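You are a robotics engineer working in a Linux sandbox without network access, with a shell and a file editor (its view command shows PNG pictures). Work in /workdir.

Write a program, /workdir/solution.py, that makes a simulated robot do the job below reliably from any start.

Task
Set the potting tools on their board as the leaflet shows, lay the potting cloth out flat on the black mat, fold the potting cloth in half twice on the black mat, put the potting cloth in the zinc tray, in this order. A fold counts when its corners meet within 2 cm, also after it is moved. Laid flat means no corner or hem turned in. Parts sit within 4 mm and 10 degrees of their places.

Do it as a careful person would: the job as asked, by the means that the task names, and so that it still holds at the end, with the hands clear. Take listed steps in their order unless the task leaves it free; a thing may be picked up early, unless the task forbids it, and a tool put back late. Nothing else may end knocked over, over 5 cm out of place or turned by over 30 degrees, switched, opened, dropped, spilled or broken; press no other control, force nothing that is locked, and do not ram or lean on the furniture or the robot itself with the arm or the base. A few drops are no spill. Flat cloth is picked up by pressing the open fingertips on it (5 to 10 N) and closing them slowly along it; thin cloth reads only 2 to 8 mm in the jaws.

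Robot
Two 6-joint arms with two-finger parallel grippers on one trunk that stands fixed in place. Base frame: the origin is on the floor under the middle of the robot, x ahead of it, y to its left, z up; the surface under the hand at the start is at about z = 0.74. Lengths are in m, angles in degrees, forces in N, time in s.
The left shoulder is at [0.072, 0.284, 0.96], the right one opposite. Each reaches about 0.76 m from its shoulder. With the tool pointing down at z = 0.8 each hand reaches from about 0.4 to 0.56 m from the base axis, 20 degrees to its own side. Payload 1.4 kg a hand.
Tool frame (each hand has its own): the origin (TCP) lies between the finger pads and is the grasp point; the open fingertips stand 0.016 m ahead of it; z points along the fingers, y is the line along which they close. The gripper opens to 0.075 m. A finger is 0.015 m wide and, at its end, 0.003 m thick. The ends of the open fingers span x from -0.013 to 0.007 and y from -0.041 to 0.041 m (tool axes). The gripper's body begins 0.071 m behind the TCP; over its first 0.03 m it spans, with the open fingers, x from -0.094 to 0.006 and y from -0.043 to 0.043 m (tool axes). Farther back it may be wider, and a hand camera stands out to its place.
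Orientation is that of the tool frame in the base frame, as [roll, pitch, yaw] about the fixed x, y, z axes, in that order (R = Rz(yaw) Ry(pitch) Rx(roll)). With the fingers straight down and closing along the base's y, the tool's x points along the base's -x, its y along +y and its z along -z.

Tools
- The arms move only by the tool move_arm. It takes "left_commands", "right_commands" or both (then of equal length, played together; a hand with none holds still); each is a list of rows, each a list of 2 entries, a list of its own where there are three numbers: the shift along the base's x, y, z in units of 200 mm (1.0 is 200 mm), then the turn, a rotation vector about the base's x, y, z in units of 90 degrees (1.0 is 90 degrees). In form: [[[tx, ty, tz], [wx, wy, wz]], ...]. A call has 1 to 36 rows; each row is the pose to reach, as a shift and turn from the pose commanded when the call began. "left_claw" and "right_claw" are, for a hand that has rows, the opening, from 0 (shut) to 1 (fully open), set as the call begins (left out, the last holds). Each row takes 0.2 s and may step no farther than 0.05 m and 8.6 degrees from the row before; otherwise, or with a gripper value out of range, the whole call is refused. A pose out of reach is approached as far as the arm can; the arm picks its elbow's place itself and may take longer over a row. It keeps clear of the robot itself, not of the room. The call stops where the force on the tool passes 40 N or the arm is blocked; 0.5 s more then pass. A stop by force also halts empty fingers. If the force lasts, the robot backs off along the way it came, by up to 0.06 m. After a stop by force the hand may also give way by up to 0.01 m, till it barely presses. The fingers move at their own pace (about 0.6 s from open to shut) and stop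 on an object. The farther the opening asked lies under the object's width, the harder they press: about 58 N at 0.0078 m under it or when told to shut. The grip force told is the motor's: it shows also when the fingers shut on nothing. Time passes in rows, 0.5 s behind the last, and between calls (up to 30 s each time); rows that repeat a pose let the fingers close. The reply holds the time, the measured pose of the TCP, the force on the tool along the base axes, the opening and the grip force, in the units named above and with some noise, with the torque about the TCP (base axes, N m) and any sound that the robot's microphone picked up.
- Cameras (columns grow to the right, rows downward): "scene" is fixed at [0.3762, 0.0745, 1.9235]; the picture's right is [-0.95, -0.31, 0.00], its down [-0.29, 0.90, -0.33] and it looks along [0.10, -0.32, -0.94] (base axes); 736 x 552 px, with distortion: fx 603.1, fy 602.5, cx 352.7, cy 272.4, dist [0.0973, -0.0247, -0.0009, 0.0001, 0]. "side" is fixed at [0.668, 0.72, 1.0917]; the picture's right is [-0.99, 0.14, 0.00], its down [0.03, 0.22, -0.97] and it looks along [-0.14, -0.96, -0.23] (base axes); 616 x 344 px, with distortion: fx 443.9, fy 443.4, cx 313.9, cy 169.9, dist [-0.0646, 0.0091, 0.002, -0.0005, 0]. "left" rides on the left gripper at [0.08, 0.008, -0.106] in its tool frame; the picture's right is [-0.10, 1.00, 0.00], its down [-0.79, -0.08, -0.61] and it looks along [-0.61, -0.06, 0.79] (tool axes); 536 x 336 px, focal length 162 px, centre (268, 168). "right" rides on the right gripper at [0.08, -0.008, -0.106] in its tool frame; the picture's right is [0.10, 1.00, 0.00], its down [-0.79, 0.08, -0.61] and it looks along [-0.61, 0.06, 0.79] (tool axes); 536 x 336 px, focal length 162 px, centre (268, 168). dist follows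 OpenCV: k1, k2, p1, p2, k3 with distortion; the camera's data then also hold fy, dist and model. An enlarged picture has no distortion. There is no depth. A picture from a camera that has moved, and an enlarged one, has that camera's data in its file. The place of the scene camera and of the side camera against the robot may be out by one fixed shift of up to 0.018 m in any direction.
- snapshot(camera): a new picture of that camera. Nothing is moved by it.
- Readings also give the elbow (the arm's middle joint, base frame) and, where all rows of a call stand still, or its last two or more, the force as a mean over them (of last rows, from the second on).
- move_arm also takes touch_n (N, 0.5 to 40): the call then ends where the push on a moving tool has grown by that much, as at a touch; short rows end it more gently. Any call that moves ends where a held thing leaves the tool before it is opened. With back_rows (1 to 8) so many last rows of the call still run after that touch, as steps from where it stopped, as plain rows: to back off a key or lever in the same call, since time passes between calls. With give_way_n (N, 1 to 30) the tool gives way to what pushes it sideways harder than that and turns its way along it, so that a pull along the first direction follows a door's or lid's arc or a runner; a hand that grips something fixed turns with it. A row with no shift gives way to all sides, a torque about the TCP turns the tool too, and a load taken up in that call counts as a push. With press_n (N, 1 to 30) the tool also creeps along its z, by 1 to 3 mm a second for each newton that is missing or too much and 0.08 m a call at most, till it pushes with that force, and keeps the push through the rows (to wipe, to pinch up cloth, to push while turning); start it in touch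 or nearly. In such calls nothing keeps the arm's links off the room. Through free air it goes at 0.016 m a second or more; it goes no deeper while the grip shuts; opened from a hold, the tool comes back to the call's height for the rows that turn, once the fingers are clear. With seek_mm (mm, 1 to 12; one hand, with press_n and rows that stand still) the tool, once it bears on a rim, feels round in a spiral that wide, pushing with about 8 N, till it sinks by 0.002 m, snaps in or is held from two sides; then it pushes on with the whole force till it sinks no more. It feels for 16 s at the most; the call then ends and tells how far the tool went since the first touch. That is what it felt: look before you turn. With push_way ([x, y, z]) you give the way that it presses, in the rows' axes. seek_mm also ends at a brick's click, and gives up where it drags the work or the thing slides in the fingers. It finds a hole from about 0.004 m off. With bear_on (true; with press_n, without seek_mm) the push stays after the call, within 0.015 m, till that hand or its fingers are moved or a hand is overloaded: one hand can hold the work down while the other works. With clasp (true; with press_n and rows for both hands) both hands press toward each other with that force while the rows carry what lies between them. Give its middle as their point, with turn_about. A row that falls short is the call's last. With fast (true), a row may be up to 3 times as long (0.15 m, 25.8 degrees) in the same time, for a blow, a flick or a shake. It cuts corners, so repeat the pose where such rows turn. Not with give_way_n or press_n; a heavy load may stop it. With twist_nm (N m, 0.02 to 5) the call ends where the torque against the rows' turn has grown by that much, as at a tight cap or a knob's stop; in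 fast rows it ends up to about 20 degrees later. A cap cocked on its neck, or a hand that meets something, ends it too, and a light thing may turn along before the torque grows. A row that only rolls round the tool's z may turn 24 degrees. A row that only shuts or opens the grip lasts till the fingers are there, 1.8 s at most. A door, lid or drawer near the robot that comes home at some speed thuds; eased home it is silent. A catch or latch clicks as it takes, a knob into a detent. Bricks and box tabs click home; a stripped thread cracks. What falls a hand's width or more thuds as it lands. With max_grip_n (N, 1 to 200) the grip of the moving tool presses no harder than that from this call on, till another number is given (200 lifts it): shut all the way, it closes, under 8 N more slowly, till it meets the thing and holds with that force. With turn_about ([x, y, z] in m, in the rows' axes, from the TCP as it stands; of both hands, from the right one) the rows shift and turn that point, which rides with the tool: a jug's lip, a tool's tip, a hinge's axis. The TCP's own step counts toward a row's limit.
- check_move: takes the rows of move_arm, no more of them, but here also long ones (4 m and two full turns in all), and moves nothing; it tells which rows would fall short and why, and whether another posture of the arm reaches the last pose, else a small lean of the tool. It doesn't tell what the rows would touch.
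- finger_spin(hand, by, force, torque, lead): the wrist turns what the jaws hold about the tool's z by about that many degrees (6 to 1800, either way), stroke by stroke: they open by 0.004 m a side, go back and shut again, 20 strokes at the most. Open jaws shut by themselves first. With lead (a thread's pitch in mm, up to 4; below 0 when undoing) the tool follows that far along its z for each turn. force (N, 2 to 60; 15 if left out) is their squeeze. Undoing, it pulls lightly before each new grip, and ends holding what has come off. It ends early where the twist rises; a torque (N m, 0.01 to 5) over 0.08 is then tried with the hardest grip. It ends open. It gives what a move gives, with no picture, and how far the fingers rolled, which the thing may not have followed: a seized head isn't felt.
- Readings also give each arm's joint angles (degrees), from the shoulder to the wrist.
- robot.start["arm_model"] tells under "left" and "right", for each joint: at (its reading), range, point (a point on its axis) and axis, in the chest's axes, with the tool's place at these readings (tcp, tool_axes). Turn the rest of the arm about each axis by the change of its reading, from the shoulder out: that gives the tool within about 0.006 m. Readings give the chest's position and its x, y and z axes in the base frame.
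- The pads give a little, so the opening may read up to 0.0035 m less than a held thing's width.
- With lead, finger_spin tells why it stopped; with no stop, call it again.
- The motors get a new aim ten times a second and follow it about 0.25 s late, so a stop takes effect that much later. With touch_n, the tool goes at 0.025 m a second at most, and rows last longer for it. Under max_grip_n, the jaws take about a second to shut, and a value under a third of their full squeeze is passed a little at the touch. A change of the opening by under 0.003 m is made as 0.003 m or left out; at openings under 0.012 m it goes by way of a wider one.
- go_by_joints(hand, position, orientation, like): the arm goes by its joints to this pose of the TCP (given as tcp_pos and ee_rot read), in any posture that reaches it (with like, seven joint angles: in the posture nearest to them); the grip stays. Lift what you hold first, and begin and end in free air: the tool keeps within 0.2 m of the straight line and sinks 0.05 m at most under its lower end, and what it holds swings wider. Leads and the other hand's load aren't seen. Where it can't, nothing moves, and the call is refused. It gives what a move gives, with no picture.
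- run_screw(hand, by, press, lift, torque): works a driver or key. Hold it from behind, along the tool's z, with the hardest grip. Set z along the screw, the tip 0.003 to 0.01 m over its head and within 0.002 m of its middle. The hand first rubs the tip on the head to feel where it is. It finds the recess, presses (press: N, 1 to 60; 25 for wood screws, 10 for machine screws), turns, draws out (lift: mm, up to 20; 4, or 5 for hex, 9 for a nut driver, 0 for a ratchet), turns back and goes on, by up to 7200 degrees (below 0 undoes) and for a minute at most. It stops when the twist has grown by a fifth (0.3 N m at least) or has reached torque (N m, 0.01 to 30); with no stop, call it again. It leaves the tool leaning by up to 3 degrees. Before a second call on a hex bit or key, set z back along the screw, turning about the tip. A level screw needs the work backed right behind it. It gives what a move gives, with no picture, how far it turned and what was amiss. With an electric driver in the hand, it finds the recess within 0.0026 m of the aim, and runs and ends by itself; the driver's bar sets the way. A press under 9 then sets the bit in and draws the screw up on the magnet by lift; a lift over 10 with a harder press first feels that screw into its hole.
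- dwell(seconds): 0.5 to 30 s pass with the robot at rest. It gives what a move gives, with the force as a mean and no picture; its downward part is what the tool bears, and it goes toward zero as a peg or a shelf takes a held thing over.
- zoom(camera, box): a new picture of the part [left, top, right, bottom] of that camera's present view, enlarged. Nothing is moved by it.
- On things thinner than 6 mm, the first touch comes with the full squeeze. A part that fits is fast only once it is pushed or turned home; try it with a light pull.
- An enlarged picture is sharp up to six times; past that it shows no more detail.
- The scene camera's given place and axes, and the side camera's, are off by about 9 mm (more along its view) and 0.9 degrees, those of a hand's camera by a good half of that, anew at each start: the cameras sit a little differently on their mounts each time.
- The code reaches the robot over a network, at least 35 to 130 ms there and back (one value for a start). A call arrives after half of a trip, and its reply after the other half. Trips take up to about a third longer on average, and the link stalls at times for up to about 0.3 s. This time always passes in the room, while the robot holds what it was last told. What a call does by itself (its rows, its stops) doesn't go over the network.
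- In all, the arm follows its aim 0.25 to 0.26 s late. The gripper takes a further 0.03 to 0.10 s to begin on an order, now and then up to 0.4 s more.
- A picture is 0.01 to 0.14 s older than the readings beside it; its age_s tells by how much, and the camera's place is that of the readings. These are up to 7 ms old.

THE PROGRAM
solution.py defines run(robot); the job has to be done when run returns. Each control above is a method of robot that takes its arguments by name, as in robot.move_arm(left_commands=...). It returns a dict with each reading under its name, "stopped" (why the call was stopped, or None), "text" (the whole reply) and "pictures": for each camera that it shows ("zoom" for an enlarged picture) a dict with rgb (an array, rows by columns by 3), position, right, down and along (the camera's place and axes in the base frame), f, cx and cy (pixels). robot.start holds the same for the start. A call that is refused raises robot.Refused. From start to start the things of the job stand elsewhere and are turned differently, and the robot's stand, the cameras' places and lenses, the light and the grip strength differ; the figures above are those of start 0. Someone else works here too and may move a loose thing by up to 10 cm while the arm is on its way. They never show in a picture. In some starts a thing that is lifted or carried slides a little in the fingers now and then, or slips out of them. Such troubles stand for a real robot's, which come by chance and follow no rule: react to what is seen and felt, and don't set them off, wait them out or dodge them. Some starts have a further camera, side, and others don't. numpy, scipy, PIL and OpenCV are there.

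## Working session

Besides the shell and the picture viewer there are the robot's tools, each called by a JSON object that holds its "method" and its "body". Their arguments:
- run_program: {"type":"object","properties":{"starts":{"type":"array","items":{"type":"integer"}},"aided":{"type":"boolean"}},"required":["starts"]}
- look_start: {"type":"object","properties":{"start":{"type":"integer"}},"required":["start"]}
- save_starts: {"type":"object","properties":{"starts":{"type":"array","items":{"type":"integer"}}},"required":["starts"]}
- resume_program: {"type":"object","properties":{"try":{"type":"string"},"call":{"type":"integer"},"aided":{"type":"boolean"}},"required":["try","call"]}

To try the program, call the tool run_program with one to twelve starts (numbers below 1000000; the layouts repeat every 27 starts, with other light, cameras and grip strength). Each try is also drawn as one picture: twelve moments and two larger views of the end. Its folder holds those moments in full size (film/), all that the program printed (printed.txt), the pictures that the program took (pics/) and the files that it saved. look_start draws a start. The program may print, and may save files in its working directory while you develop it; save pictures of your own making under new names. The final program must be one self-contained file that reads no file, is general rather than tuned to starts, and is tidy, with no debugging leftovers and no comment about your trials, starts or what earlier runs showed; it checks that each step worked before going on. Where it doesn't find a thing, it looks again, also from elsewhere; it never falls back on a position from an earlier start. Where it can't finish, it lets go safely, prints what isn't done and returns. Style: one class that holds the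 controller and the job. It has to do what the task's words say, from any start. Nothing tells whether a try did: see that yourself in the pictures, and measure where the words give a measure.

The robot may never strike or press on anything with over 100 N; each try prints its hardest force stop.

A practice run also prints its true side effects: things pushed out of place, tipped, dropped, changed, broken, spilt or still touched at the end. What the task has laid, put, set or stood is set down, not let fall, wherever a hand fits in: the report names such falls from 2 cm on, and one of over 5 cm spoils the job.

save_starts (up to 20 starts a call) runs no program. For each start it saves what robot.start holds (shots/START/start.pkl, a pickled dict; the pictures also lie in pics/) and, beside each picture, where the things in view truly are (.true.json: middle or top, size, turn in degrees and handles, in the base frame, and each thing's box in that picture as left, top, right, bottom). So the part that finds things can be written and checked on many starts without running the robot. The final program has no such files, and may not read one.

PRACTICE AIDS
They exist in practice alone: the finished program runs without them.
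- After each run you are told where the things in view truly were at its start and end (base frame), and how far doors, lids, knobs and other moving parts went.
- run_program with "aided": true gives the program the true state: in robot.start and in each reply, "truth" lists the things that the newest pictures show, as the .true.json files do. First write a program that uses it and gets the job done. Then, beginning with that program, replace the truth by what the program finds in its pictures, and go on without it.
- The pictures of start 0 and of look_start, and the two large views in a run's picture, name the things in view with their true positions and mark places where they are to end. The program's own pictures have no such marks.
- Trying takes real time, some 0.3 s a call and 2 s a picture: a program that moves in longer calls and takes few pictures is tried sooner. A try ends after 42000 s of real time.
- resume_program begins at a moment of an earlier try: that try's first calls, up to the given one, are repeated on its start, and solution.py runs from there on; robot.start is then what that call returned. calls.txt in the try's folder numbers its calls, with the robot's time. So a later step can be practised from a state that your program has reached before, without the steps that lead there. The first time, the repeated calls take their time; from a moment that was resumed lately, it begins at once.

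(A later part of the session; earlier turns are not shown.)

```bash
cd /workdir && sed -n 1,260p src/k_items.py
```

```text
    # ------------------------------------------------------------ finding the potting tools

    def floor_under(self, points):
        inside = [distance_to(solid(T, (*half, 1.0)), points) < 0 for T, half in ((self.board, BOARD_HALF), (self.tray, TRAY_HALF))]
        return np.select(inside, [BOARD_Z, TRAY_Z], MAT_Z - 0.001)

    def hidden_by_items(self, cam, board):
        mask = cam.covered.astype(np.uint8)
        for item in KIT:
            for part in item.parts if item.name in self.poses else ():
                paint_hull(mask, cam, apply(board @ item.seat if item.name in self.seated else self.poses[item.name], part.points))
        return cv2.dilate(mask, np.ones((5, 5), np.uint8))

    def fit_board(self, cam, board, spread=(1e-5, 1e-5, 0.03, 0.01, 0.01, 1e-5), reaches=(6, 3, 2), about=np.eye(4)):
        """Fits the board's pose to a picture; the spread is of its turn and shift about a place on it."""
        hidden = self.hidden_by_items(cam, board)

        def moved(v):
            return nudged(board @ about, v) @ inverse(about)

        fit = fit_outlines(lambda v: [(cam, moved(v), lambda: board_edges(cam, moved(v)), hidden)], spread, reaches, tolerance=1.3)
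        fit.pose = moved(fit.v)
        return fit

    def track_furniture(self, cam, ours=False):
        """Follows the board and the tray in a scene picture; where someone else has put them is their place from then on."""
        before, fit = {"board": self.board, "tray": self.tray}, self.fit_board(cam, self.board)
        if ours or fit.share < 0.75:
            board = find_board(cam, [colour for colour in TAGS if any(name.startswith(colour) for name in self.seated)])[0]
            fit = fit if board is None else max(fit, self.fit_board(cam, board), key=lambda f: f.good * f.share)
        log('   board share %.2f' % fit.share, np.round((fit.pose - self.board)[:2, 3] * 1e3, 1))  # DEV
        self.board = fit.pose
        self.poses.update({item.name: self.board @ item.seat for item in KIT if item.name in self.seated})
        self.tray = find_tray(cam, self.tray)[0]
        if norm(self.tray - before["tray"]) > 0.003: log('   tray moved', np.round((self.tray - before["tray"])[:2, 3] * 1e3, 1))  # DEV
        for name, T in before.items():
            shift = (getattr(self, name) - T)[:3, 3]
            self.homes[name] = shifted(self.homes.get(name, T), shift * (norm(shift) > 0.035 and not ours))
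        self.choose_parking()

    def map_ground(self, cam):
        """Maps how far each place round the mat lies from anything but bare mat or table, and boxes the heaped cloth."""
        grid = box_grid(self.mat[:2, 3], (0.6, 0.6), 0.01, MAT_Z)
        pixels = project(cam, grid).reshape(121, 121, 2)
        on_mat = (distance_to(solid(self.mat, (*MAT_HALF + 0.01, 1.0)), grid) < 0).reshape(121, 121)
        bare = np.maximum(sample(likeness(cam, "mat"), pixels) * on_mat, sample(likeness(cam, "table"), pixels)) > 0.4
        bare = ndimage.binary_closing(bare) & ((self.floor_under(grid) < MAT_Z) & (apply(inverse(self.table_frame()), grid)[:, 0] < 0.27)).reshape(121, 121)
        self.ground = NS(origin=grid[0, :2], room=ndimage.distance_transform_edt(bare) * 0.01)
        view, self.heap = self.look_at_cloth(), []
        if view is not None:
            middle, size, angle = cv2.minAreaRect(view.outline.astype(np.float32))
            self.heap = [solid(flat_pose(*middle, MAT_Z, math.radians(angle)), (*np.maximum(np.array(size) / 2 - inset, 0), height), 0.04)
                         for inset, height in ((0.04, 0.04), (0.07, 0.075))]

    def search_area(self, middle, camera):
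        """An enlarged picture round a place, without the look-alikes on leaflet and tags, and the places in it."""
        places = box_grid(middle, (0.2, 0.2), 0.004)
        places[:, 2] = self.floor_under(places)
        cam = self.zoom_on(camera, box_corners([*middle, TABLE_Z + 0.06], [0.21, 0.21, 0.06]))
        mask, leaflet = cam.covered.astype(np.uint8), self.furniture()["leaflet"][0]
        paint_hull(mask, cam, apply(leaflet.T, box_corners([0, 0, 0], leaflet.half * [0.3, 0.9, 0.8])))
        for y in TAGS.values():
            paint_hull(mask, cam, apply(self.board, box_corners([TAG_X, y, 0], [*TAG_HALF + 0.002, 0])))
        rim = np.min([distance_to(s, places) for s in self.furniture()["tray"]], 0)
        return cover(cam, mask), places[(np.abs(apply(inverse(self.table_frame()), places)[:, 0] - 0.1) < 0.35) & (rim > 0.013)]

    def locate(self, item, areas, camera="scene"):
        """Seeks an item where it last was, else all over the table; areas holds the pictures taken so far."""
        def area(middle):
            key = tuple(middle[:2].round(3))
            areas[key] = areas.get(key) or self.search_area(middle[:2], camera)
            return areas[key]

        seen = item.name in self.poses and stands(self.poses[item.name])
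        known = self.poses.pop(item.name, pose(self.first_seen.get("squeeze bottle", self.tray)[:3, :3], self.tray[:3, 3]))
        first = {TRAY_Z: self.tray, BOARD_Z: self.board}.get(float(self.floor_under(known[:3, 3])), known)[:3, 3]
        best = seek_item(area(first)[0], item, box_grid(known[:2, 3], (0.008, 0.008), 0.004, known[2, 3] - item.rest), known) if seen else None
        if best and (best.quality < .6 or norm((best.pose - known)[:3, 3]) > .004): log('   stay', item.name, '%.2f' % best.quality, np.round((best.pose - known)[:3, 3] * 1e3), round(math.degrees(wrap(heading(best.pose[:, 0]) - heading(known[:, 0])))), dev_miss(self, item, best.pose))  # DEV
        if best is None or best.quality < (0.3 if item.name in self.seated else 1.0 if item.name in self.handled else 0.47):
            tiles = apply(self.table_frame(), box_grid((0.1, 0), (0.15, 0.72), 0.33))
            pixels, size = self.pixels_of(camera, tiles)
            tiles = tiles[(np.abs(pixels / size - 0.5) < 0.65).all(1)]
            taken = [s for name, parts in self.item_solids().items() for s in parts if name in areas["found"] | self.seated]
            taken += [solid(P, (0, 0, 1), 0.02) for name, P in self.decoys if name == item.name]
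            for middle in [first, *sorted(tiles, key=lambda p: norm(p - known[:3, 3]))]:
                cam, places = area(middle)
                places = places[np.min([distance_to(s, places) for s in taken] + [np.ones(len(places))], 0) > 0.006]
                best = better(best, seek_item(cam, item, places, known))
                if item.upright and item.name in self.handled:
                    best = better(best, seek_item(cam, item, places, known, toppled=True))
                log('   seek', item.name, best and '%.2f %s' % (best.quality, stands(best.pose)), dev_miss(self, item, best and best.pose)); dev_area(self, cam, item, places, best)  # DEV
                if best and best.quality > 0.56:
                    break
            if best is None or best.quality < 0.42:
                self.decoys = [d for d in self.decoys if d[0] != item.name]
                return
        if item.upright and stands(best.pose) and item.name in self.first_seen:
            best.pose = flat_pose(*best.pose[:3, 3], heading(known[:, 0]))
        self.poses[item.name] = best.pose
        self.first_seen.setdefault(item.name, best.pose)
        areas["found"].add(item.name)

    def look_around(self, item):
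        """Seeks an item that the scene camera does not show with the cameras of the hands."""
        for hand in self.lookouts():
            self.locate(item, {"found": set(self.poses)}, hand)
            if item.name in self.poses:
                break
        self.park()

    def review(self, items=KIT):
        """Looks over the whole table: board, tray, free ground, and which items are in their seats."""
        self.park()
        cam = self.picture("scene")
        self.track_furniture(cam)
        areas = {"found": set()}
        for item in sorted(items, key=lambda item: {"grey": 0, "pale": 2}.get(item.parts[0].colour, 1)):
            if item.name not in self.poses or shown(cam, apply(self.poses[item.name], item.parts[0].points)) > 0.7:
                self.locate(item, areas)
            shift, twist = pose_change(self.board @ item.seat, self.poses.get(item.name, self.tray))
            if norm(shift) < (0.007 if item.name in self.seated else 0.003) and norm(twist) < 0.14 and item.name not in self.rolls:
                self.seated.add(item.name)
                self.poses[item.name] = self.board @ item.seat
            else:
                self.seated.discard(item.name)
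        self.map_ground(cam)

    def look_at_item(self, hand, item, P):
        """An item's pose as a hand's camera sees it near where it is expected, or None; and the picture."""
        for reach, least in ((0.005, 0.34), (0.014, 0.24)):
            cam = self.zoom_on(hand, apply(P, item.bulk)[:, None] + box_corners([0, 0, 0], 3 * reach + 0.003))
            fit = spot_item(cam, item, P, [0.004, 0.004, 0.002 if item.upright and stands(P) else 9 * reach, reach, reach, 0.002])
            log('   look', hand, '%.2f %.2f' % (fit.quality, fit.share), np.round((fit.pose - P)[:3, 3] * 1e3, 1), dev_miss(self, item, fit.pose)); dev_pic(self, 'look', cam, item, fit.pose)  # DEV
            if fit.quality > (0.45 if item.parts[0].colour == "pale" else least):
                return nudged(P, fit.v * [0, 0, 1, 1, 1, 1]), cam
        return None, cam

    def check_roll(self, hand, item, P, cam):
        """Notes by how many eighths the tool in a picture lies rolled over; in doubt the hand looks from both sides as well."""
        if item.upright or not item.blade.parts or item.name not in self.handled:
            return self.rolls.pop(item.name, None)
        scores, here = roll_scores(cam, item, P), self.where(hand)
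        if self.rolls.pop(item.name, None) is not None or scores[1:7].max() > 0.97 * scores[0]:
            views = np.array([P @ rolled(angle) @ inverse(P) @ here for angle in (0.55, -0.55)])
            for T in views[self.pose_quality(hand, views, item.opening)[1] > 0.01]:
                self.follow({hand: [T]}, 0.03, still=3)
                seen, cam = self.look_at_item(hand, item, P)
                scores += 0.0 if seen is None else roll_scores(cam, item, seen)
                self.follow({hand: [here]}, 0.03, still=0)
            if scores.max() > 1.18 * scores[0]:
                self.rolls[item.name] = item.eighths[scores.argmax()]
            log('   roll', self.rolls.get(item.name), np.round(scores * 100), dev_miss(self, item, P))  # DEV
        return None

    def look_in_hand(self, hand, item, grasp):
        """The tool's pose in the frame of the item that it holds, which may have slid in the fingers."""
        T = self.where(hand)
        P, closing = T @ inverse(grasp), unit(T[:3, 1] * [1, 1, 0])
        cam = develop(self.zoom_on(hand, apply(P, item.bulk)[:, None] + box_corners([0, 0, 0], 0.014)), self.gains[hand])
        axes = np.array([np.cross(closing, UP), closing, UP]).T
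        near, far = (spot_item(cam, squashed(item, grasp[:3, 1], self.gap(hand)), P, [0.005, tilt, 0.008, slide, 0.0007, drop], axes)
                     for tilt, slide, drop in ((0.07, 0.003, 0.005), (0.25, 0.009, 0.009)))
        fit = far if far.quality > near.quality + 0.08 else near
        if fit is far: log('   wider %.2f %.2f' % (near.quality, far.quality))  # DEV
        log('   in hand %.2f %.2f' % (fit.quality, fit.share), np.round(pose_change(P, fit.pose) @ axes * [[1e3], [57.3]], 1).tolist(), dev_miss(self, item, fit.pose)); dev_pic(self, 'held', cam, item, fit.pose)  # DEV
        self.poses[item.name] = fit.pose if fit.quality > 0.36 else P
        return inverse(self.poses[item.name]) @ T

    def look_at_seat(self, hand, item):
        """The pose of an item's seat as a hand's camera sees it, or None if the board is not where it was."""
        cam = self.picture(hand)
        fit = self.fit_board(cam, self.board, [0.008, 0.008, 0.015, 0.005, 0.005, 0.003], (10, 6, 3, 2), item.seat)
        log('   seat %.2f %d' % (fit.share, fit.good), np.round(fit.v * np.repeat([57.3, 1e3], 3), 1), 'sd', np.round(np.sqrt(np.diag(fit.covariance))[3:] * 1e3, 1)); dev_pic(self, 'board', cam, item, fit.pose)  # DEV
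        return fit.pose @ item.seat if fit.share > 0.45 else None

    def sits_well(self, hand, item):
        """Whether a hand's camera shows an item in its seat."""
        seat = self.look_at_seat(hand, item)
        if seat is None:
            return False
        cam = self.zoom_on(hand, apply(seat, item.bulk)[:, None] + box_corners([0, 0, 0], 0.015))
        fit = spot_item(cam, item, seat, [0.02, 0.02, 0.002 if item.upright else 0.03, 0.004, 0.004, 0.0015])
        miss = pose_change(seat, fit.pose)
        log('   sits %.2f %.2f' % (fit.quality, fit.share), np.round(miss @ seat[:3, :3] * [[1e3], [57.3]], 1).tolist(), dev_seat(self, item)); dev_pic(self, 'sits', cam, item, fit.pose)  # DEV
        if item.upright and fit.quality > 0.36:
            self.handled.discard(item.name)
        if fit.quality < 0.36 or norm(miss[0, :2]) > (0.0048 if item.upright else 0.0038) or miss[0, 2] > 0.004 or norm(miss[1]) > 0.12:
            return False
        self.check_roll(hand, item, fit.pose, cam)
        return item.name not in self.rolls

    # ------------------------------------------------------------ planning a tool's way

    def eased(self, hand, T, most=0.42):
        """Tool poses that lean outward, about the TCP, as little as brings them well within reach."""
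        out = T[:, :3, 3] - SHOULDER[hand]
        axes = np.cross(out, UP) / np.linalg.norm(out[:, :2], axis=1, keepdims=True)
        options = np.tile(T, (5, 1, 1, 1))
        for option, lean in zip(options, np.linspace(0, most, 5)):
            option[:, :3, :3] = Rotation.from_rotvec(lean * axes).as_matrix() @ T[:, :3, :3]
        ease = np.minimum(self.angles_for(hand, options)[1], 0.2) - 0.02 * np.arange(5)[:, None]
        return options[ease.argmax(0), np.arange(len(T))]

    def hover_over(self, hand, T):
        """Where a hand waits before it goes down to tool poses."""
        return self.eased(hand, (pose(p=0.05 * UP) @ T @ STAND_OFF).reshape(-1, 4, 4)).reshape(T.shape)

    def access_cost(self, hand, item, places, grasps):
        """What it costs a hand to come to an item and to leave it, for item poses that stand on one level."""
        T, floor = places @ grasps, self.floor_under(places[0, :3, 3])
        lifted = self.eased(hand, pose(p=0.04 * UP) @ T, item.sway)
        stations = np.concatenate([T, T @ blend(np.eye(4), STAND_OFF, 0.5), T @ STAND_OFF, self.hover_over(hand, T), lifted])
        slack, room = self.pose_quality(hand, stations, item.opening, (item.name, "table", OTHER[hand], "board" * int(floor == BOARD_Z)))
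        slack, room = slack.reshape(5, -1).min(0), room.reshape(5, -1).min(0)
        room = np.minimum(room, lowest(T, item.opening, 0.025) - floor - 0.004)
        reach = np.linalg.norm(T[:, :2, 3] - SHOULDER[hand][:2], axis=1)
        return ((1.5 if item.upright else 5) * (1 + T[:, 2, 2]) + 4 * np.maximum(reach - 0.5, 0) + 5 * np.maximum(0.25 - slack, 0)
                + 100 * np.maximum(0.02 - room, 0) + 50 * ((slack < 0.03) | (room < 0.001)))

    def best_places(self, hand, item, places, costs, grasps):
        """For each grasp, the least cost of access to one of an item's poses, with that pose's own cost; and that pose."""
        cost = self.access_cost(hand, item, np.repeat(places, len(grasps), 0), np.tile(grasps, (len(places), 1, 1)))
        cost = cost.reshape(-1, len(grasps)) + costs[:, None]
        return cost.min(0), places[cost.argmin(0)]

    def best_tilts(self, hand, item, P, grasps, dislike=12):
        """For each grasp, the cost of access to an item's pose, and that pose rolled as suits the hand best."""
        return self.best_places(hand, item, P @ item.tilts, dislike * item.tilts[:, 2, 1] ** 2, grasps)

    def plan_lift(self, hand, item, A, B, grasp):
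        """Tool poses that swing an item from over one pose to over another, round or over what stands between; and their cost."""
        out = np.array([A, B])[:, :2, 3] - SHOULDER[hand][:2]
        bearing, radius = np.arctan2(out[:, 1], out[:, 0]), np.linalg.norm(out, axis=1)
        spin = np.diff(bearing + wrap(np.array([heading((P @ grasp)[:, 1]) for P in (A, B)]) - math.pi / 2 - bearing))[0]
        s = np.pad(np.linspace(0, 1, 2 + int(max(norm(out[1] - out[0]) / 0.035, abs(spin) / 0.2))), 3, "edge")
        turns = np.array([pose(turn(spin * x * UP)) @ blend(A, pose(turn(-spin * UP)) @ B, x) for x in s])

        def tools(steps, detours):
            P, at = turns[steps], np.interp(s[steps], (0, 1), bearing)
            xy = SHOULDER[hand][:2] + ((np.interp(s[steps], (0, 1), radius) + detours[:, 0]) * [np.cos(at), np.sin(at)]).T
            P[:, :3, 3] = lift_to(xy, LIFT_Z + item.rest + detours[:, 1])
            return self.eased(hand, P @ grasp, item.sway), np.linalg.norm(xy[:, None] - SHOULDER[hand][:2] - out, axis=2).min(1)

        for detours in (DETOURS[:1], DETOURS):
            T, from_end = tools(np.repeat(np.arange(len(s)), len(detours)), np.tile(detours, (len(s), 1)))
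            slack, room = self.pose_quality(hand, T, item.width, (item.name, OTHER[hand]), balls_at(apply(inverse(grasp), item.bulk), 0.002))
            wanted = np.minimum(0.004 + 0.3 * from_end, 0.018)
            costs = (np.maximum(0.15 - slack, 0) + 60 * np.maximum(wanted - room, 0) + 50 * (room < 0.4 * wanted)).reshape(len(s), -1)
            if costs.sum() < 0.1:
                break
        route, cost = cheapest_route(costs + np.maximum(detours[:, 1], -30 * detours[:, 1]), detours)
        chosen = ndimage.gaussian_filter1d(detours[route], 0.6, axis=0)
        chosen[[0, -1]] = detours[route][[0, -1]]
        moves = np.r_[True, (np.abs(np.diff(np.column_stack([s, chosen]), axis=0)) > 1e-3).any(1)]
        return list(tools(np.nonzero(moves)[0], chosen[moves])[0]), cost

    def relay_places(self, item, tip):
        """Poses at which an item, so tipped, can be set down on free ground, and their costs."""
        spots = lift_to(self.ground.origin + 0.01 * np.argwhere(self.ground.room[::3, ::3] > 0.035) * 3, MAT_Z + item.rest)
```

```bash
cd /workdir && sed -n 260,490p src/k_items.py
```

```text
        spots = lift_to(self.ground.origin + 0.01 * np.argwhere(self.ground.room[::3, ::3] > 0.035) * 3, MAT_Z + item.rest)
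        spots = spots[np.max([np.linalg.norm(spots - SHOULDER[h], axis=1) for h in HANDS], 0) < 0.72]
        S = level_poses(spots, np.radians(np.arange(0, 360, 20)))
        room = map_value(self.ground, self.ground.room, placed(S @ tip, item.bulk[::3])).min(1, initial=1)
        return S[room > 0.015], 25 * np.maximum(0.06 - room[room > 0.015], 0)

    def easiest_grasps(self, hand, S, grasps, ends, costs):
        """For each of the poses, which grasp looks easiest between there and its end pose, and a rough cost of that."""
        best = np.argsort(costs)[:14]
        T = S[:, None] @ grasps[best]
        q, slack = self.angles_for(hand, T)
        slack = np.minimum(slack, self.angles_for(hand, pose(p=0.08 * UP) @ T)[1])
        swing = np.abs(q - self.angles_for(hand, ends[best] @ grasps[best])[0]) @ [0.5, 0.3, 0.3, 0.1, 0.3, 0.15]
        cost = costs[best] + swing + 5 * np.maximum(0.25 - slack, 0) + 50 * (slack < 0.03)
        return best[cost.argmin(1)], cost.min(1)

    def plan_move(self, item, holder=None, grasp=None, relay_cost=2.0, turning=False):
        """The best next move of an item: into its seat, or to a place from where it can be brought there; or None.

        An item that has toppled or rolled over is set down so turned that it comes to rest nearer to the right way up;
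        where no hand can raise it as it lies, it is first only turned."""
        P, seat, roll = self.poses[item.name], self.board @ item.seat, np.sign(self.rolls.get(item.name, 0))
        righting = shifted(rolled(-0.66 * roll), 0.002 * UP) if roll else np.eye(4) if stands(P) else NEARLY_RAISED
        righting = pose(TOPPLED, (item.width / 2 - item.rest) * UP) if turning else righting
        grasps = grasp[None] if holder else item.grasps if stands(P) else item.turning if turning else item.raising
        takes = {h: self.best_tilts(h, item, P, grasps) for h in HANDS} if holder is None else {holder: (np.zeros(1), P[None])}
        S, ground = self.relay_places(item, righting)
        tipped, onward = S @ righting, item.grasps
        gives = {h: self.best_tilts(h, item, seat, onward, 90) for h in HANDS}
        if turning and len(S):
            gives = {h: self.best_places(h, item, S[::5] @ NEARLY_RAISED, ground[::5], item.raising) for h in HANDS}
            S, onward = tipped, item.raising
        moves = []

        def least():
            return min([m.cost for m in moves] + [50])

        def consider(hand, k, target, cost, final):
            if cost < least():
                way, more = self.plan_lift(hand, item, takes[hand][1][k], target, grasps[k])
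                moves.append(NS(hand=hand, grasp=grasps[k], start=takes[hand][1][k], target=target, way=way, final=final, cost=cost + more))

        for hand, (cost, _) in takes.items() if stands(P) and not roll else ():
            more, ends = gives[hand] if holder is None else self.best_tilts(hand, item, seat, grasps, 90)
            for k in np.argsort(cost + more)[:8]:
                consider(hand, k, ends[k], (cost + more)[k], True)
        for first, second in [(a, b) for a in takes for b in HANDS if len(S) and takes[a][0].min() + gives[b][0].min() + relay_cost < least()]:
            i, a = self.easiest_grasps(first, tipped, grasps, *takes[first][::-1])
            k, b = self.easiest_grasps(second, S, onward, *gives[second][::-1])
            order = np.argsort(a + b + ground)
            order = order[np.sort(np.unique(S[order, :2, 3].round(3), axis=0, return_index=True)[1])][:60]
            cost = (relay_cost + ground[order] + takes[first][0][i[order]] + gives[second][0][k[order]]
                    + self.access_cost(first, item, tipped[order], grasps[i[order]]) + self.access_cost(second, item, S[order], onward[k[order]]))
            for c, n in sorted(zip(cost, order))[:6]:
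                if c < least():
                    consider(first, i[n], tipped[n], c + self.plan_lift(second, item, S[n], gives[second][1][k[n]], onward[k[n]])[1], False)
        if least() >= 50 and not (stands(P) or turning):
            return self.plan_move(item, holder, grasp, relay_cost, True)
        return min((m for m in moves if m.cost < 50), key=lambda m: m.cost, default=None)

    # ------------------------------------------------------------ moving a tool

    def holds(self, hand, item):
        return max(item.width - 0.011, 0.001) < self.gap(hand) < item.width + 0.005

    def lose_item(self, hand, item, T):
        """Opens the hand and draws it back from a tool pose; how the item lies is no longer known."""
        P = self.poses[item.name]
        self.poses[item.name] = flat_pose(*P[:2, 3], float(self.floor_under(P[:3, 3])) + item.rest, heading(P[:, 0]))
        if not item.upright:
            self.rolls[item.name] = 0
        self.work_jaws([hand], item.opening)
        self.follow({hand: [T @ STAND_OFF, self.hover_over(hand, T)]}, 0.03, still=0)

    def feel_floor(self, hand, item, T):
        """Touches the ground beside a flat item; gives the tool pose put right in height, or None if a finger stands on something."""
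        P = self.poses[item.name]
        clear = item.rest - item.depth if self.floor_under(P[:3, 3]) < P[2, 3] - 0.006 else 0.0005
        for depth in (clear + 0.007, clear + 0.014):
            self.follow({hand: [shifted(T, -depth * UP)]}, 0.006, free=False)
            sunk = T[2, 3] - self.where(hand)[2, 3]
            if sunk < depth - 0.003:
                break
        log('   floor %.1f of %.1f' % (sunk * 1e3, depth * 1e3), self.reading[hand + '_ft_force'])  # DEV
        return shifted(T, (clear - sunk) * UP) if sunk > clear - 0.008 else None

    def approach_item(self, item, move):
        """Looks at an item from close by; gives the tool pose that grips it, or None."""
        hand, tilt = move.hand, inverse(self.poses[item.name]) @ move.start
        T = move.start @ move.grasp
        self.travel(hand, self.hover_over(hand, T), item.opening, still=0)
        for count in range(3):
            self.follow({hand: [T @ STAND_OFF]}, 0.03, still=3)
            P, cam = self.look_at_item(hand, item, self.poses[item.name])
            if P is None:
                self.decoys.append((item.name, self.poses.pop(item.name)))
                break
            change, self.poses[item.name] = pose_change(self.poses[item.name], P), P
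            steady = norm(change[0]) < 0.012 and norm(change[1]) < 0.1
            if not steady and self.access_cost(hand, item, (P @ tilt)[None], move.grasp[None])[0] > 50:
                break
            T = P @ tilt @ move.grasp
            if steady or count == 2:
                self.check_roll(hand, item, P, cam)
                return T
        self.follow({hand: [self.hover_over(hand, T)]}, 0.03, still=0)
        return None

    def pick_item(self, item, move):
        """Grips an item; gives the tool's pose in the item's frame, or None."""
        hand, T = move.hand, self.approach_item(item, move)
        if T is None:
            return None
        self.handled.add(item.name)
        near = T @ pose(p=-(0.035 if item.upright else 0.02) * UP)
        stopped = self.follow({hand: [near]}, 0.02)
        self.settle(hand, near, 0.0015, 2)
        goal = None if stopped else T if item.upright else self.feel_floor(hand, item, T)
        if goal is not None and not self.follow({hand: [goal]}, 0.01):
            self.settle(hand, goal, 0.002 if item.upright else 0.0012, 2)
            reached = self.where(hand)
            self.work_jaws([hand], 0, 2, max_grip_n=item.force)
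            log('   grip', hand, self.gap(hand), np.round(pose_change(goal, reached) @ T[:3, :3] * [[1e3], [57.3]], 1).tolist())  # DEV
            if self.holds(hand, item):
                return move.grasp @ pose(p=(inverse(goal) @ reached)[:3, 3] * [1, 0, 1])
        self.lose_item(hand, item, T)
        return None

    def lower_item(self, hand, item, T):
        """Lowers the held item until it rests; tells whether it came down as far as this tool pose."""
        above = shifted(T, (0.018 if item.upright else 0.012) * UP)
        self.follow({hand: [above]}, 0.015)
        if self.holds(hand, item):
            self.settle(hand, above, 0.0012, 5)
        if self.holds(hand, item):
            self.follow({hand: [shifted(T, -0.005 * UP)]}, 0.007, free=False, still=2)
        log('   down', np.round(pose_change(T, self.where(hand)) * [[1e3], [57.3]], 1).tolist(), self.reading[hand + '_ft_force'])  # DEV
        left = self.where(hand)[:3, 3] - T[:3, 3]
        if item.upright:
            return left[2] + 0.5 * max(norm(left[:2]) - 0.002, 0) < 0.0055
        return left[2] < 0.007 and norm(left[:2]) < (0.004 if left[2] < 0.0025 else 0.0025)

    def deliver(self, item, move, grasp):
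        """Carries the held item where the move takes it and sets it down; gives the move made, or None if the item is lost on the way."""
        hand, ways = move.hand, [(move.way[:1], 0.015, 1), (move.way[1:], 0.04, 4)]
        for attempt in range(9):
            for way, step, still in ways:
                if self.holds(hand, item):
                    self.follow({hand: way}, step, still=still)
            if not self.holds(hand, item):
                break
            grasp, target = self.look_in_hand(hand, item, grasp), move.target
            seat = self.look_at_seat(hand, item) if move.final else self.board @ item.seat
            if seat is not None or attempt == 8:
                target = target if seat is None else seat @ inverse(self.board @ item.seat) @ target
                if (self.lower_item(hand, item, target @ grasp) or not move.final or attempt == 8) and self.holds(hand, item):
                    self.release(hand, item, target, target @ grasp, move.final)
                    return move
            ways = [([shifted(target @ grasp, 0.025 * UP)], 0.015, 3)]
            if seat is None or attempt % 3 == 2:
                self.poses[item.name] = self.where(hand) @ inverse(grasp)
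                self.track_furniture(self.picture("scene"))
                move = self.plan_move(item, hand, grasp) or NS(**{**vars(move), "way": move.way[-1:]})
                ways.append((move.way, 0.03, 4))
        log('   LOST', self.gap(hand))  # DEV
        self.poses[item.name] = self.where(hand) @ inverse(grasp)
        self.lose_item(hand, item, self.where(hand))
        return None

    def release(self, hand, item, target, T, final):
        """Lets the item slide home between the loosened fingers, then opens them and draws them back."""
        if self.rolls.get(item.name):
            T = shifted(T, 0.009 * UP - 0.008 * np.sign(T[2, 1]) * unit(T[:3, 1] * [1, 1, 0]))
            self.follow({hand: [T]}, 0.005, claws={hand: 0.045}, free=False)
        else:
            for gap in (item.width + 0.001, item.opening)[item.upright:]:
                self.work_jaws([hand], gap)
        self.poses[item.name] = flat_pose(*target[:3, 3], heading(target[:, 0])) if stands(target) else target
        self.follow({hand: [T @ pose(p=-0.02 * UP)]}, 0.01, still=0)
        self.follow({hand: [T @ STAND_OFF]}, 0.025, still=3 * final)
        if final and self.sits_well(hand, item):
            self.seated.add(item.name)
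        elif item.name in self.rolls and not final:
            self.rolls[item.name] = 0
        self.follow({hand: [self.hover_over(hand, T)]}, 0.03, still=0)

    def choose_hold(self, item, relay_cost):
        """An item as it is held for its next move, and that move or None."""
        for held in [item] + [NS(**{**vars(item), **hold}) for hold in item.other_holds]:
            move = self.plan_move(held, relay_cost=relay_cost)
            if move:
                return held, move
        return item, None

    def bring_item(self, item):
        """Brings an item into its seat, by way of places on the table where no one grasp serves from end to end."""
        for relays in range(6 * (item.name in self.poses)):
            held, move = self.choose_hold(item, 2.0 + 2 * relays)
            log('MOVE', item.name, move and dev_move(move), 't %.0f' % self.reading['clock'], '' if held is item else held.grasps[3][0, 3])  # DEV
            if move is None:
                self.draw_near(item)
                break
            self.park([OTHER[move.hand]])
            roll, grasp = self.rolls.get(item.name), self.pick_item(held, move)
            if grasp is not None and (roll or item.name in self.rolls):
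                self.poses[item.name] = self.where(move.hand) @ inverse(grasp)
                move = self.plan_move(held, move.hand, grasp) or move
            move = None if grasp is None else self.deliver(held, move, grasp)
            if move is None or move.final or not stands(move.start):
                break
        log('=====', item.name, item.name in self.seated, dev_seat(self, item))  # DEV

    def set_tools(self):
        """Seats the items in the order of the leaflet's steps; tells whether the last look finds all of them at their seats."""
        tries = {item.name: 0 for item in KIT}
        while True:
            self.review([item for item in KIT if tries[item.name] < 7])
            waiting = [item for item in KIT if item.name not in self.seated and tries[item.name] < 7]
            if not waiting:
                return all(item.name in self.poses and norm((self.poses[item.name] - self.board @ item.seat)[:3, 3]) < 0.007 for item in KIT)
            item = min(waiting, key=lambda item: (item.step + 2 * max(tries[item.name] - 4, 0), tries[item.name]))
            tries[item.name] += 1
            if item.name not in self.poses and tries[item.name] % 3 == 0:
                self.look_around(item)
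            self.bring_item(item)
```

```bash
cd /workdir && cat src/m_room.py; grep -n "COLOURS" -A22 src/b_vision.py | head -50
```

```text
    # ------------------------------------------------------------ making room on the mat

    def intrusion(self, T, half):
        """How far the board or the tray, at this pose, reaches onto the mat from its side."""
        P = apply(inverse(self.table_frame()) @ T, box_outline((0, 0), half, 0.005)[0])
        return MAT_HALF[1] - (np.sign(P[:, 1].mean()) * P[np.abs(P[:, 0]) < MAT_HALF[0] - 0.01, 1]).min(initial=1)

    def off_table(self, T, half):
        """How far the board or the tray, at this pose, is from standing safely on the table, in sight and clear of the leaflet."""
        x, y, _ = apply(inverse(self.table_frame()), T[:3, 3])
        outline, scene = apply(T, box_outline((0, 0), half, 0.02)[0]), moved_camera(self.scene, self.scene_pose)
        leaflet = distance_to(self.furniture()["leaflet"][0], outline).min()
        return max(0.0, -0.15 - x, abs(y) - 0.6, 0.01 - leaflet) + 0.1 * max(0.85 - in_view(scene, project(scene, outline)).mean(), 0)

    def haul(self, hand, start, by):
        """Moves the tool on against a load, with the motors leading by as much as the joints trail; tells whether it got there."""
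        lead, count = np.zeros(6), math.ceil(norm(by) / 0.012)
        for s in np.minimum(np.arange(1, count + 4) / count, 1):
            goal = shifted(start, s * np.asarray(by))
            q = self.angles_for(hand, goal)[0]
            stopped, miss = self.play({hand: [q + lead]}), norm(pose_change(self.where(hand), goal)[0])
            if stopped or miss > 0.04 or (s == 1 and miss < 0.003):
                break
            lead += 0.7 * (q - self.motor_angles(hand) - self.errors[hand][6:12] * self.sense[hand])
        log('   haul', hand, np.round(np.asarray(by) * 1e3), 'miss %.1f' % (miss * 1e3), np.degrees(lead).round(1), self.reading[hand + '_ft_force'])  # DEV
        return miss < 0.006

    def plan_shove(self, by, aside=0.0):
        """How shut fingers push the board by a shift, along a line through its middle or a little aside of that."""
        way, best = unit(by), NS(cost=math.inf, by=by)
        local = way @ self.board[:3, :2]
        k = np.argmax(np.abs(local) / BOARD_HALF)
        normal, depth = self.board[:3, k] * np.sign(local[k]), BOARD_HALF[k] / abs(local[k])
        if abs(local[k]) < 0.88 or abs(aside - depth * local[1 - k]) > BOARD_HALF[1 - k] - 0.025:
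            return best
        point, balls = lift_to(self.board[:3, 3] - depth * way + aside * self.board[:3, 1 - k], MAT_Z + 0.006), hand_balls(0.0)
        for hand in HANDS:
            T = tip_poses(turn(heading(point - SHOULDER[hand]) * UP) @ STANCES, point)
            T = T[T[:, 2, 2] < -0.55]
            centres = placed(T, balls[:, :3]) - point
            ahead = np.where(centres[..., 2] + point[2] < BOARD_Z + 0.4 * balls[:, 3], centres @ normal + balls[:, 3], -1)
            contact = centres[np.arange(len(T)), ahead.argmax(1)] + balls[ahead.argmax(1), 3:] * normal
            T[:, :2, 3] -= (contact + SHOVE_RUN * way)[:, :2]
            slack, room = self.pose_quality(hand, np.concatenate([T, pose(p=0.06 * UP) @ T, pose(p=SHOVE_RUN * way) @ T]), 0.0,
                                            ("table", "board", "heap", OTHER[hand]))
            slack = np.minimum(slack.reshape(3, -1).min(0), self.angles_for(hand, pose(p=by + 0.02 * way) @ T)[1])
            room = room.reshape(3, -1).min(0)
            cost = (1 + T[:, 2, 2] + 40 * ahead.max(1) + 4 * np.maximum(0.25 - slack, 0) + 60 * np.maximum(0.03 - room, 0)
                    + 3 * (1 - abs(local[k])) + 60 * abs(aside) + 50 * ((slack < 0.04) | (room < 0.012)))
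            if cost.min() < best.cost:
                best = NS(cost=float(cost.min()), hand=hand, pose=T[cost.argmin()], by=by, act=self.shove)
        return best

    def shove(self, plan):
        hand = plan.hand
        self.travel(hand, shifted(plan.pose, 0.07 * UP), 0.0, still=3)
        fit = self.fit_board(self.picture("scene"), self.board)
        log('   shove', hand, np.round(plan.by * 1e3), 'cost %.1f' % plan.cost, 'lean %.0f' % np.degrees(np.arccos(-plan.pose[2, 2])), 'share %.2f' % fit.share, fit.good)  # DEV
        if fit.share > 0.5 and not self.follow({hand: [plan.pose]}, 0.015):
            self.haul(hand, plan.pose, plan.by + SHOVE_RUN * unit(plan.by))
            self.regain_aim(hand)
        back = shifted(self.where(hand), -0.012 * unit(plan.by))
        self.follow({hand: [back, shifted(back, 0.07 * UP)]}, 0.02, still=0)
        self.park()
        self.track_furniture(self.picture("scene"), ours=True)

    def tug(self, hand, T, by, width, lift):
        """Grips a rim or a rib of about this width at a tool pose, lifts it a little and draws it by a shift."""
        if not self.follow({hand: [T]}, 0.012, free=bool(lift)):
            self.settle(hand, T, 0.002, 2)
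            self.work_jaws([hand], 0, 2, max_grip_n=45)
            log('   rim', self.gap(hand), np.round((self.where(hand) - T)[:3, 3] * 1e3, 1))  # DEV
            if 0.25 * width < self.gap(hand) < width + 0.004:
                start = self.where(hand)
                if lift:
                    self.haul(hand, start, lift * UP)
                self.haul(hand, shifted(start, lift * UP), by)
                self.follow({hand: [shifted(self.where(hand), -lift * UP)]}, 0.005, free=False)
        self.work_jaws([hand], RIM_GAP)
        self.follow({hand: self.eased(hand, np.array([shifted(self.where(hand), z * UP) for z in (0.025, 0.07)]))}, 0.025, still=0)

    def plan_pull(self, by):
        """How a hand takes the empty board by the rib between its first two slots and draws it, slots first, by a shift."""
        T = tip_poses(np.array([hand_axes(heading(self.board[:, 0]), lean) for lean in np.radians(np.arange(20, 47, 2))]), apply(self.board, RIB))
        plans = []
        for hand in HANDS:
            slack, room = np.reshape(self.pose_quality(hand, np.concatenate([T, pose(p=by) @ T]), RIM_GAP, ("board", OTHER[hand])), (2, 2, -1)).min(1)
            cost = 1 + T[:, 2, 2] + 4 * np.maximum(0.3 - slack, 0) + 50 * ((slack < 0.04) | (room < 0.008))
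            plans.append(NS(cost=float(cost.min()), hand=hand, pose=T[cost.argmin()], by=by, act=self.pull))
        return min(plans, key=lambda plan: plan.cost)

    def pull(self, plan):
        hand, neighbour = plan.hand, KIT[4]
        self.travel(hand, self.hover_over(hand, plan.pose), RIM_GAP, still=0)
        self.follow({hand: [plan.pose @ STAND_OFF]}, 0.03, still=3)
        seat = self.look_at_seat(hand, neighbour)
        log('   pull', hand, np.round(plan.by * 1e3), 'cost %.1f' % plan.cost, 'lean %.0f' % np.degrees(np.arccos(-plan.pose[2, 2])))  # DEV
        if seat is not None:
            self.tug(hand, seat @ inverse(self.board @ neighbour.seat) @ plan.pose, plan.by, RIB_WIDTH, 0.0)
        self.park()
        self.track_furniture(self.picture("scene"), ours=True)

    def plan_board_return(self):
        """The easiest push that brings the board back to about where it stood."""
        back = self.strayed("board")
        ends = [0.028 * np.r_[direction(heading(back) + a), 0] for a in np.radians(np.arange(105, 256, 25))]
        for asides in ((0.0,), (0.0, 0.025, -0.025)):
            plan = min((self.plan_shove(back + end, aside) for end in ends for aside in asides), key=lambda p: p.cost + 5 * norm(p.by))
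            if plan.cost < 2:
                break
        return plan

    def plan_board_aside(self):
        """The best move of the empty board off the mat and within reach: a short one, or one that can be undone when it is full."""
        board, poses, options = self.board, self.poses, []

        def out_of_reach(T):
            seats = np.array([(T @ item.seat)[:3, 3] for item in KIT])
            reach = np.linalg.norm((seats - SHOULDER["left"])[:, :2], axis=1) - [0.62 if item.upright else 0.65 for item in KIT]
            return max(*reach, 0.08 - distance_to(solid(pose(p=PLATFORM[0]), PLATFORM[1] + UP), seats).min(), 0)

        def unfit(T):
            return 30 * max(self.intrusion(T, BOARD_HALF) - 0.015, 0) + 100 * self.off_table(T, BOARD_HALF) + 60 * out_of_reach(T)

        def undoable(T):
            """Once off the mat, the board comes back only as far as the mat's edge."""
            home, away = (apply(inverse(self.table_frame()), P[:3, 3]) for P in (self.homes["board"], T))
            rest = MAT_HALF[1] + BOARD_HALF[0] - home[1]
            return self.intrusion(T, BOARD_HALF) > 0.008 or (cramped > 0.02 and (rest < 0 or math.hypot(rest, away[0] - home[0]) < STRAY + 0.003))

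        cramped = out_of_reach(board)
        ways = [(heading(self.table_frame()[:, 1]) + a, self.plan_shove) for a in np.radians(np.arange(-60, 61, 7.5))]
        if cramped > 0.045:
            ways += [(heading(-board[:, 0]) + a, self.plan_pull) for a in (-0.2, 0.0, 0.2)]
        for (way, planner), length in itertools.product(ways, np.arange(0.018, 0.16, 0.0075)):
            by = length * np.r_[direction(way), 0]
            far = norm((shifted(board, by) - self.homes["board"])[:2, 3]) > STRAY
            if not far or undoable(shifted(board, by)):
                options.append((unfit(shifted(board, by)) + 4 * length + 3 * np.abs(by @ board[:3, :2]).min() + 0.3 * far, far, by, planner))
        for _, far, by, planner in sorted((o for o in options if o[0] < unfit(board) - 0.2), key=lambda o: o[0]):
            plan = planner(by)
            if plan.cost < 50 and far:
                self.board = shifted(board, by + 0.01 * unit(by))
                self.poses = {item.name: self.board @ item.seat for item in KIT}
                plan.cost += 50 * (self.plan_board_return().cost > (49 if planner == self.plan_pull else 1.9))
                self.board, self.poses = board, poses
            if plan.cost < 50:
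                return plan
        return None

    def clear_board(self):
        for _ in range(3):
            plan = self.plan_board_aside()
            if plan is None:
                break
            plan.act(plan)

    def drag_tray(self, by):
        """Takes the tray by the rim that faces the mat, lifts that over the mat's edge and draws the tray by a shift."""
        options = []
        for hand, (k, sign), aside in itertools.product(HANDS, itertools.product((0, 1), (1, -1)), (0, 0.03, -0.03, 0.07, -0.07)):
            normal = sign * self.tray[:3, k]
            if normal @ self.table_frame()[:3, 1] > 0.45:
                point = self.tray[:3, 3] + normal * (TRAY_HALF[k] - 0.002) + aside * self.tray[:3, 1 - k]
                T, cost = self.pinch_options(hand, point, heading(normal), RIM_GAP, 0.0, [pose(p=by)], TRAY_Z + 0.003)
                options.append((cost.min() + 12 * abs(aside) + 6 * (1 - abs(normal @ unit(by))), hand, T[cost.argmin()]))
        cost, hand, T = min(options, key=lambda o: o[0])
        log('   drag tray', hand, np.round(by * 1e3), 'cost %.1f' % cost)  # DEV
        if cost < 50:
            self.travel(hand, shifted(T, 0.06 * UP), RIM_GAP, still=3)
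            if norm((find_tray(self.picture("scene"), self.tray)[0] - self.tray)[:2, 3]) < 0.02:
                self.tug(hand, T, by, 0.004, 0.008)
        self.park()
        self.track_furniture(self.picture("scene"), ours=True)

    def draw_near(self, item):
        """Draws the tray and all that is in it a little nearer if an item lies in it out of reach."""
        inside = {name: inverse(self.tray) @ P for name, P in self.poses.items() if self.floor_under(P[:3, 3]) == TRAY_Z}
        way = min(((SHOULDER[h] - self.poses[item.name][:3, 3]) * [1, 1, 0] for h in HANDS), key=norm)
        if item.name in inside and norm(way) > 0.57 and not self.off_table(shifted(self.tray, 0.03 * unit(way)), TRAY_HALF):
            self.drag_tray(0.03 * unit(way))
            self.poses.update({name: self.tray @ P for name, P in inside.items()})

    def clear_tray(self):
        """Draws the empty tray away until the cloth has room between it and the board."""
        F = self.table_frame()
        for _ in range(3):
            wanted = min(-0.015, 0.02 - self.intrusion(self.board, BOARD_HALF) - 0.03)
            if self.intrusion(self.tray, TRAY_HALF) < wanted + 0.025:
                break
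            shifts = [length * sign * self.tray[:3, k] for k, sign in itertools.product((0, 1), (1, -1)) for length in np.arange(0.02, 0.2, 0.01)
                      if sign * self.tray[:3, k] @ F[:3, 1] < -0.45]
            self.drag_tray(min(shifts, key=lambda by: 5 * max(self.intrusion(shifted(self.tray, by), TRAY_HALF) - wanted, 0)
                               + norm(by) + 20 * self.off_table(shifted(self.tray, by), TRAY_HALF)))

    def strayed(self, name):
        return (self.homes[name] - getattr(self, name))[:3, 3] * [1, 1, 0]

    def return_furniture(self):
        """Puts tray and board back where they stood; tells whether both are there."""
        for _ in range(4):
            if norm(self.strayed("tray")) > STRAY - 0.012:
                self.drag_tray(self.strayed("tray"))
        for _ in range(5):
            plan = norm(self.strayed("board")) > STRAY + 0.004 and self.plan_board_return()
            if plan and plan.cost < 50:
                self.shove(plan)
        return max(norm(self.strayed(name)) for name in self.homes) < 0.05
7:COLOURS = {
8-    "table": ((-0.32, -0.09), (-0.30, -0.04), (3.6, 9.0), 0.06),
9-    "mat": ((-0.05, 0.13), (-0.06, 0.16), (3.3, 4.72), 0.05),
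10-    "zinc": ((-0.04, 0.12), (-0.08, 0.12), (4.55, 9.0), 0.05),
11-    "white": ((-0.07, 0.14), (-0.15, 0.10), (5.05, 9.0), 0.05),
12-    "pale": ((-0.10, 0.18), (-0.22, 0.12), (4.6, 9.0), 0.06),
13-    "grey": ((-0.10, 0.18), (-0.22, 0.14), (3.7, 9.0), 0.06),
14-    "wood": ((0.17, 0.48), (-0.45, -0.09), (3.6, 5.15), 0.06),
15-    "red": ((0.65, 2.2), (-0.42, 0.20), (2.6, 5.1), 0.15),
16-    "orange": ((0.40, 1.3), (-2.2, -0.55), (3.0, 9.0), 0.15),
17-    "yellow": ((-0.10, 0.36), (-2.5, -0.55), (3.6, 9.0), 0.12),
18-    "green": ((-2.0, -0.33), (-1.6, -0.28), (2.8, 9.0), 0.1),
19-    "blue": ((-1.4, -0.1), (0.2, 1.1), (3.2, 9.0), 0.12),
20-    "purple": ((0.22, 0.9), (0.42, 1.4), (3.0, 9.0), 0.15),
21-    "tan": ((0.11, 0.42), (-0.75, -0.24), (3.0, 9.0), 0.06),
22-    "black": ((-0.18, 0.25), (-0.25, 0.25), (0.0, 4.3), 0.1),
23-}
24-
25-
26-def colour_gain(rgb):
27-    """Per-channel gain that brings the table's green to its usual value, or None where too little table shows."""
28-    f = np.maximum(cv2.blur(rgb.astype(np.float32), (3, 3)), 1)
29-    red, green, blue = f.transpose(2, 0, 1)
--
51:            *ranges, soft = COLOURS[colour]
52-            inside = [np.minimum(cam.tones[..., i] - low, high - cam.tones[..., i]) / s
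53-                      for i, ((low, high), s) in enumerate(zip(ranges, (soft, soft, 0.25)))]
54-            cam.maps[colour] = np.clip(np.min(inside, 0) + 0.5, 0, 1).astype(np.float32)
55-    return cam.maps[colour]
56-
57-
58-def box_outline(middle, half, step, corner=0.0015):
59-    """Points on a level rectangle's sides with their outward normals."""
60-    points, normals = [], []
61-    for axis, sign in itertools.product((0, 1), (1, -1)):
62-        reach = half[1 - axis] - corner
63-        along = np.linspace(-reach, reach, max(2, int(2 * reach / step) + 1))
64-        p, n = np.zeros((len(along), 3)), np.zeros((len(along), 3))
65-        p[:, axis], p[:, 1 - axis], n[:, axis] = sign * half[axis], along, sign
66-        points.append(p + [middle[0], middle[1], 0])
67-        normals.append(n)
68-    return np.concatenate(points), np.concatenate(normals)
69-
70-
71-def box_grid(middle, half, step, z=0.0):
72-    xs, ys = (np.linspace(m - h, m + h, max(1, round(2 * h / step) + 1)) if h else [m] for m, h in zip(middle, half))
73-    return lift_to(np.array(list(itertools.product(xs, ys))), z)
```

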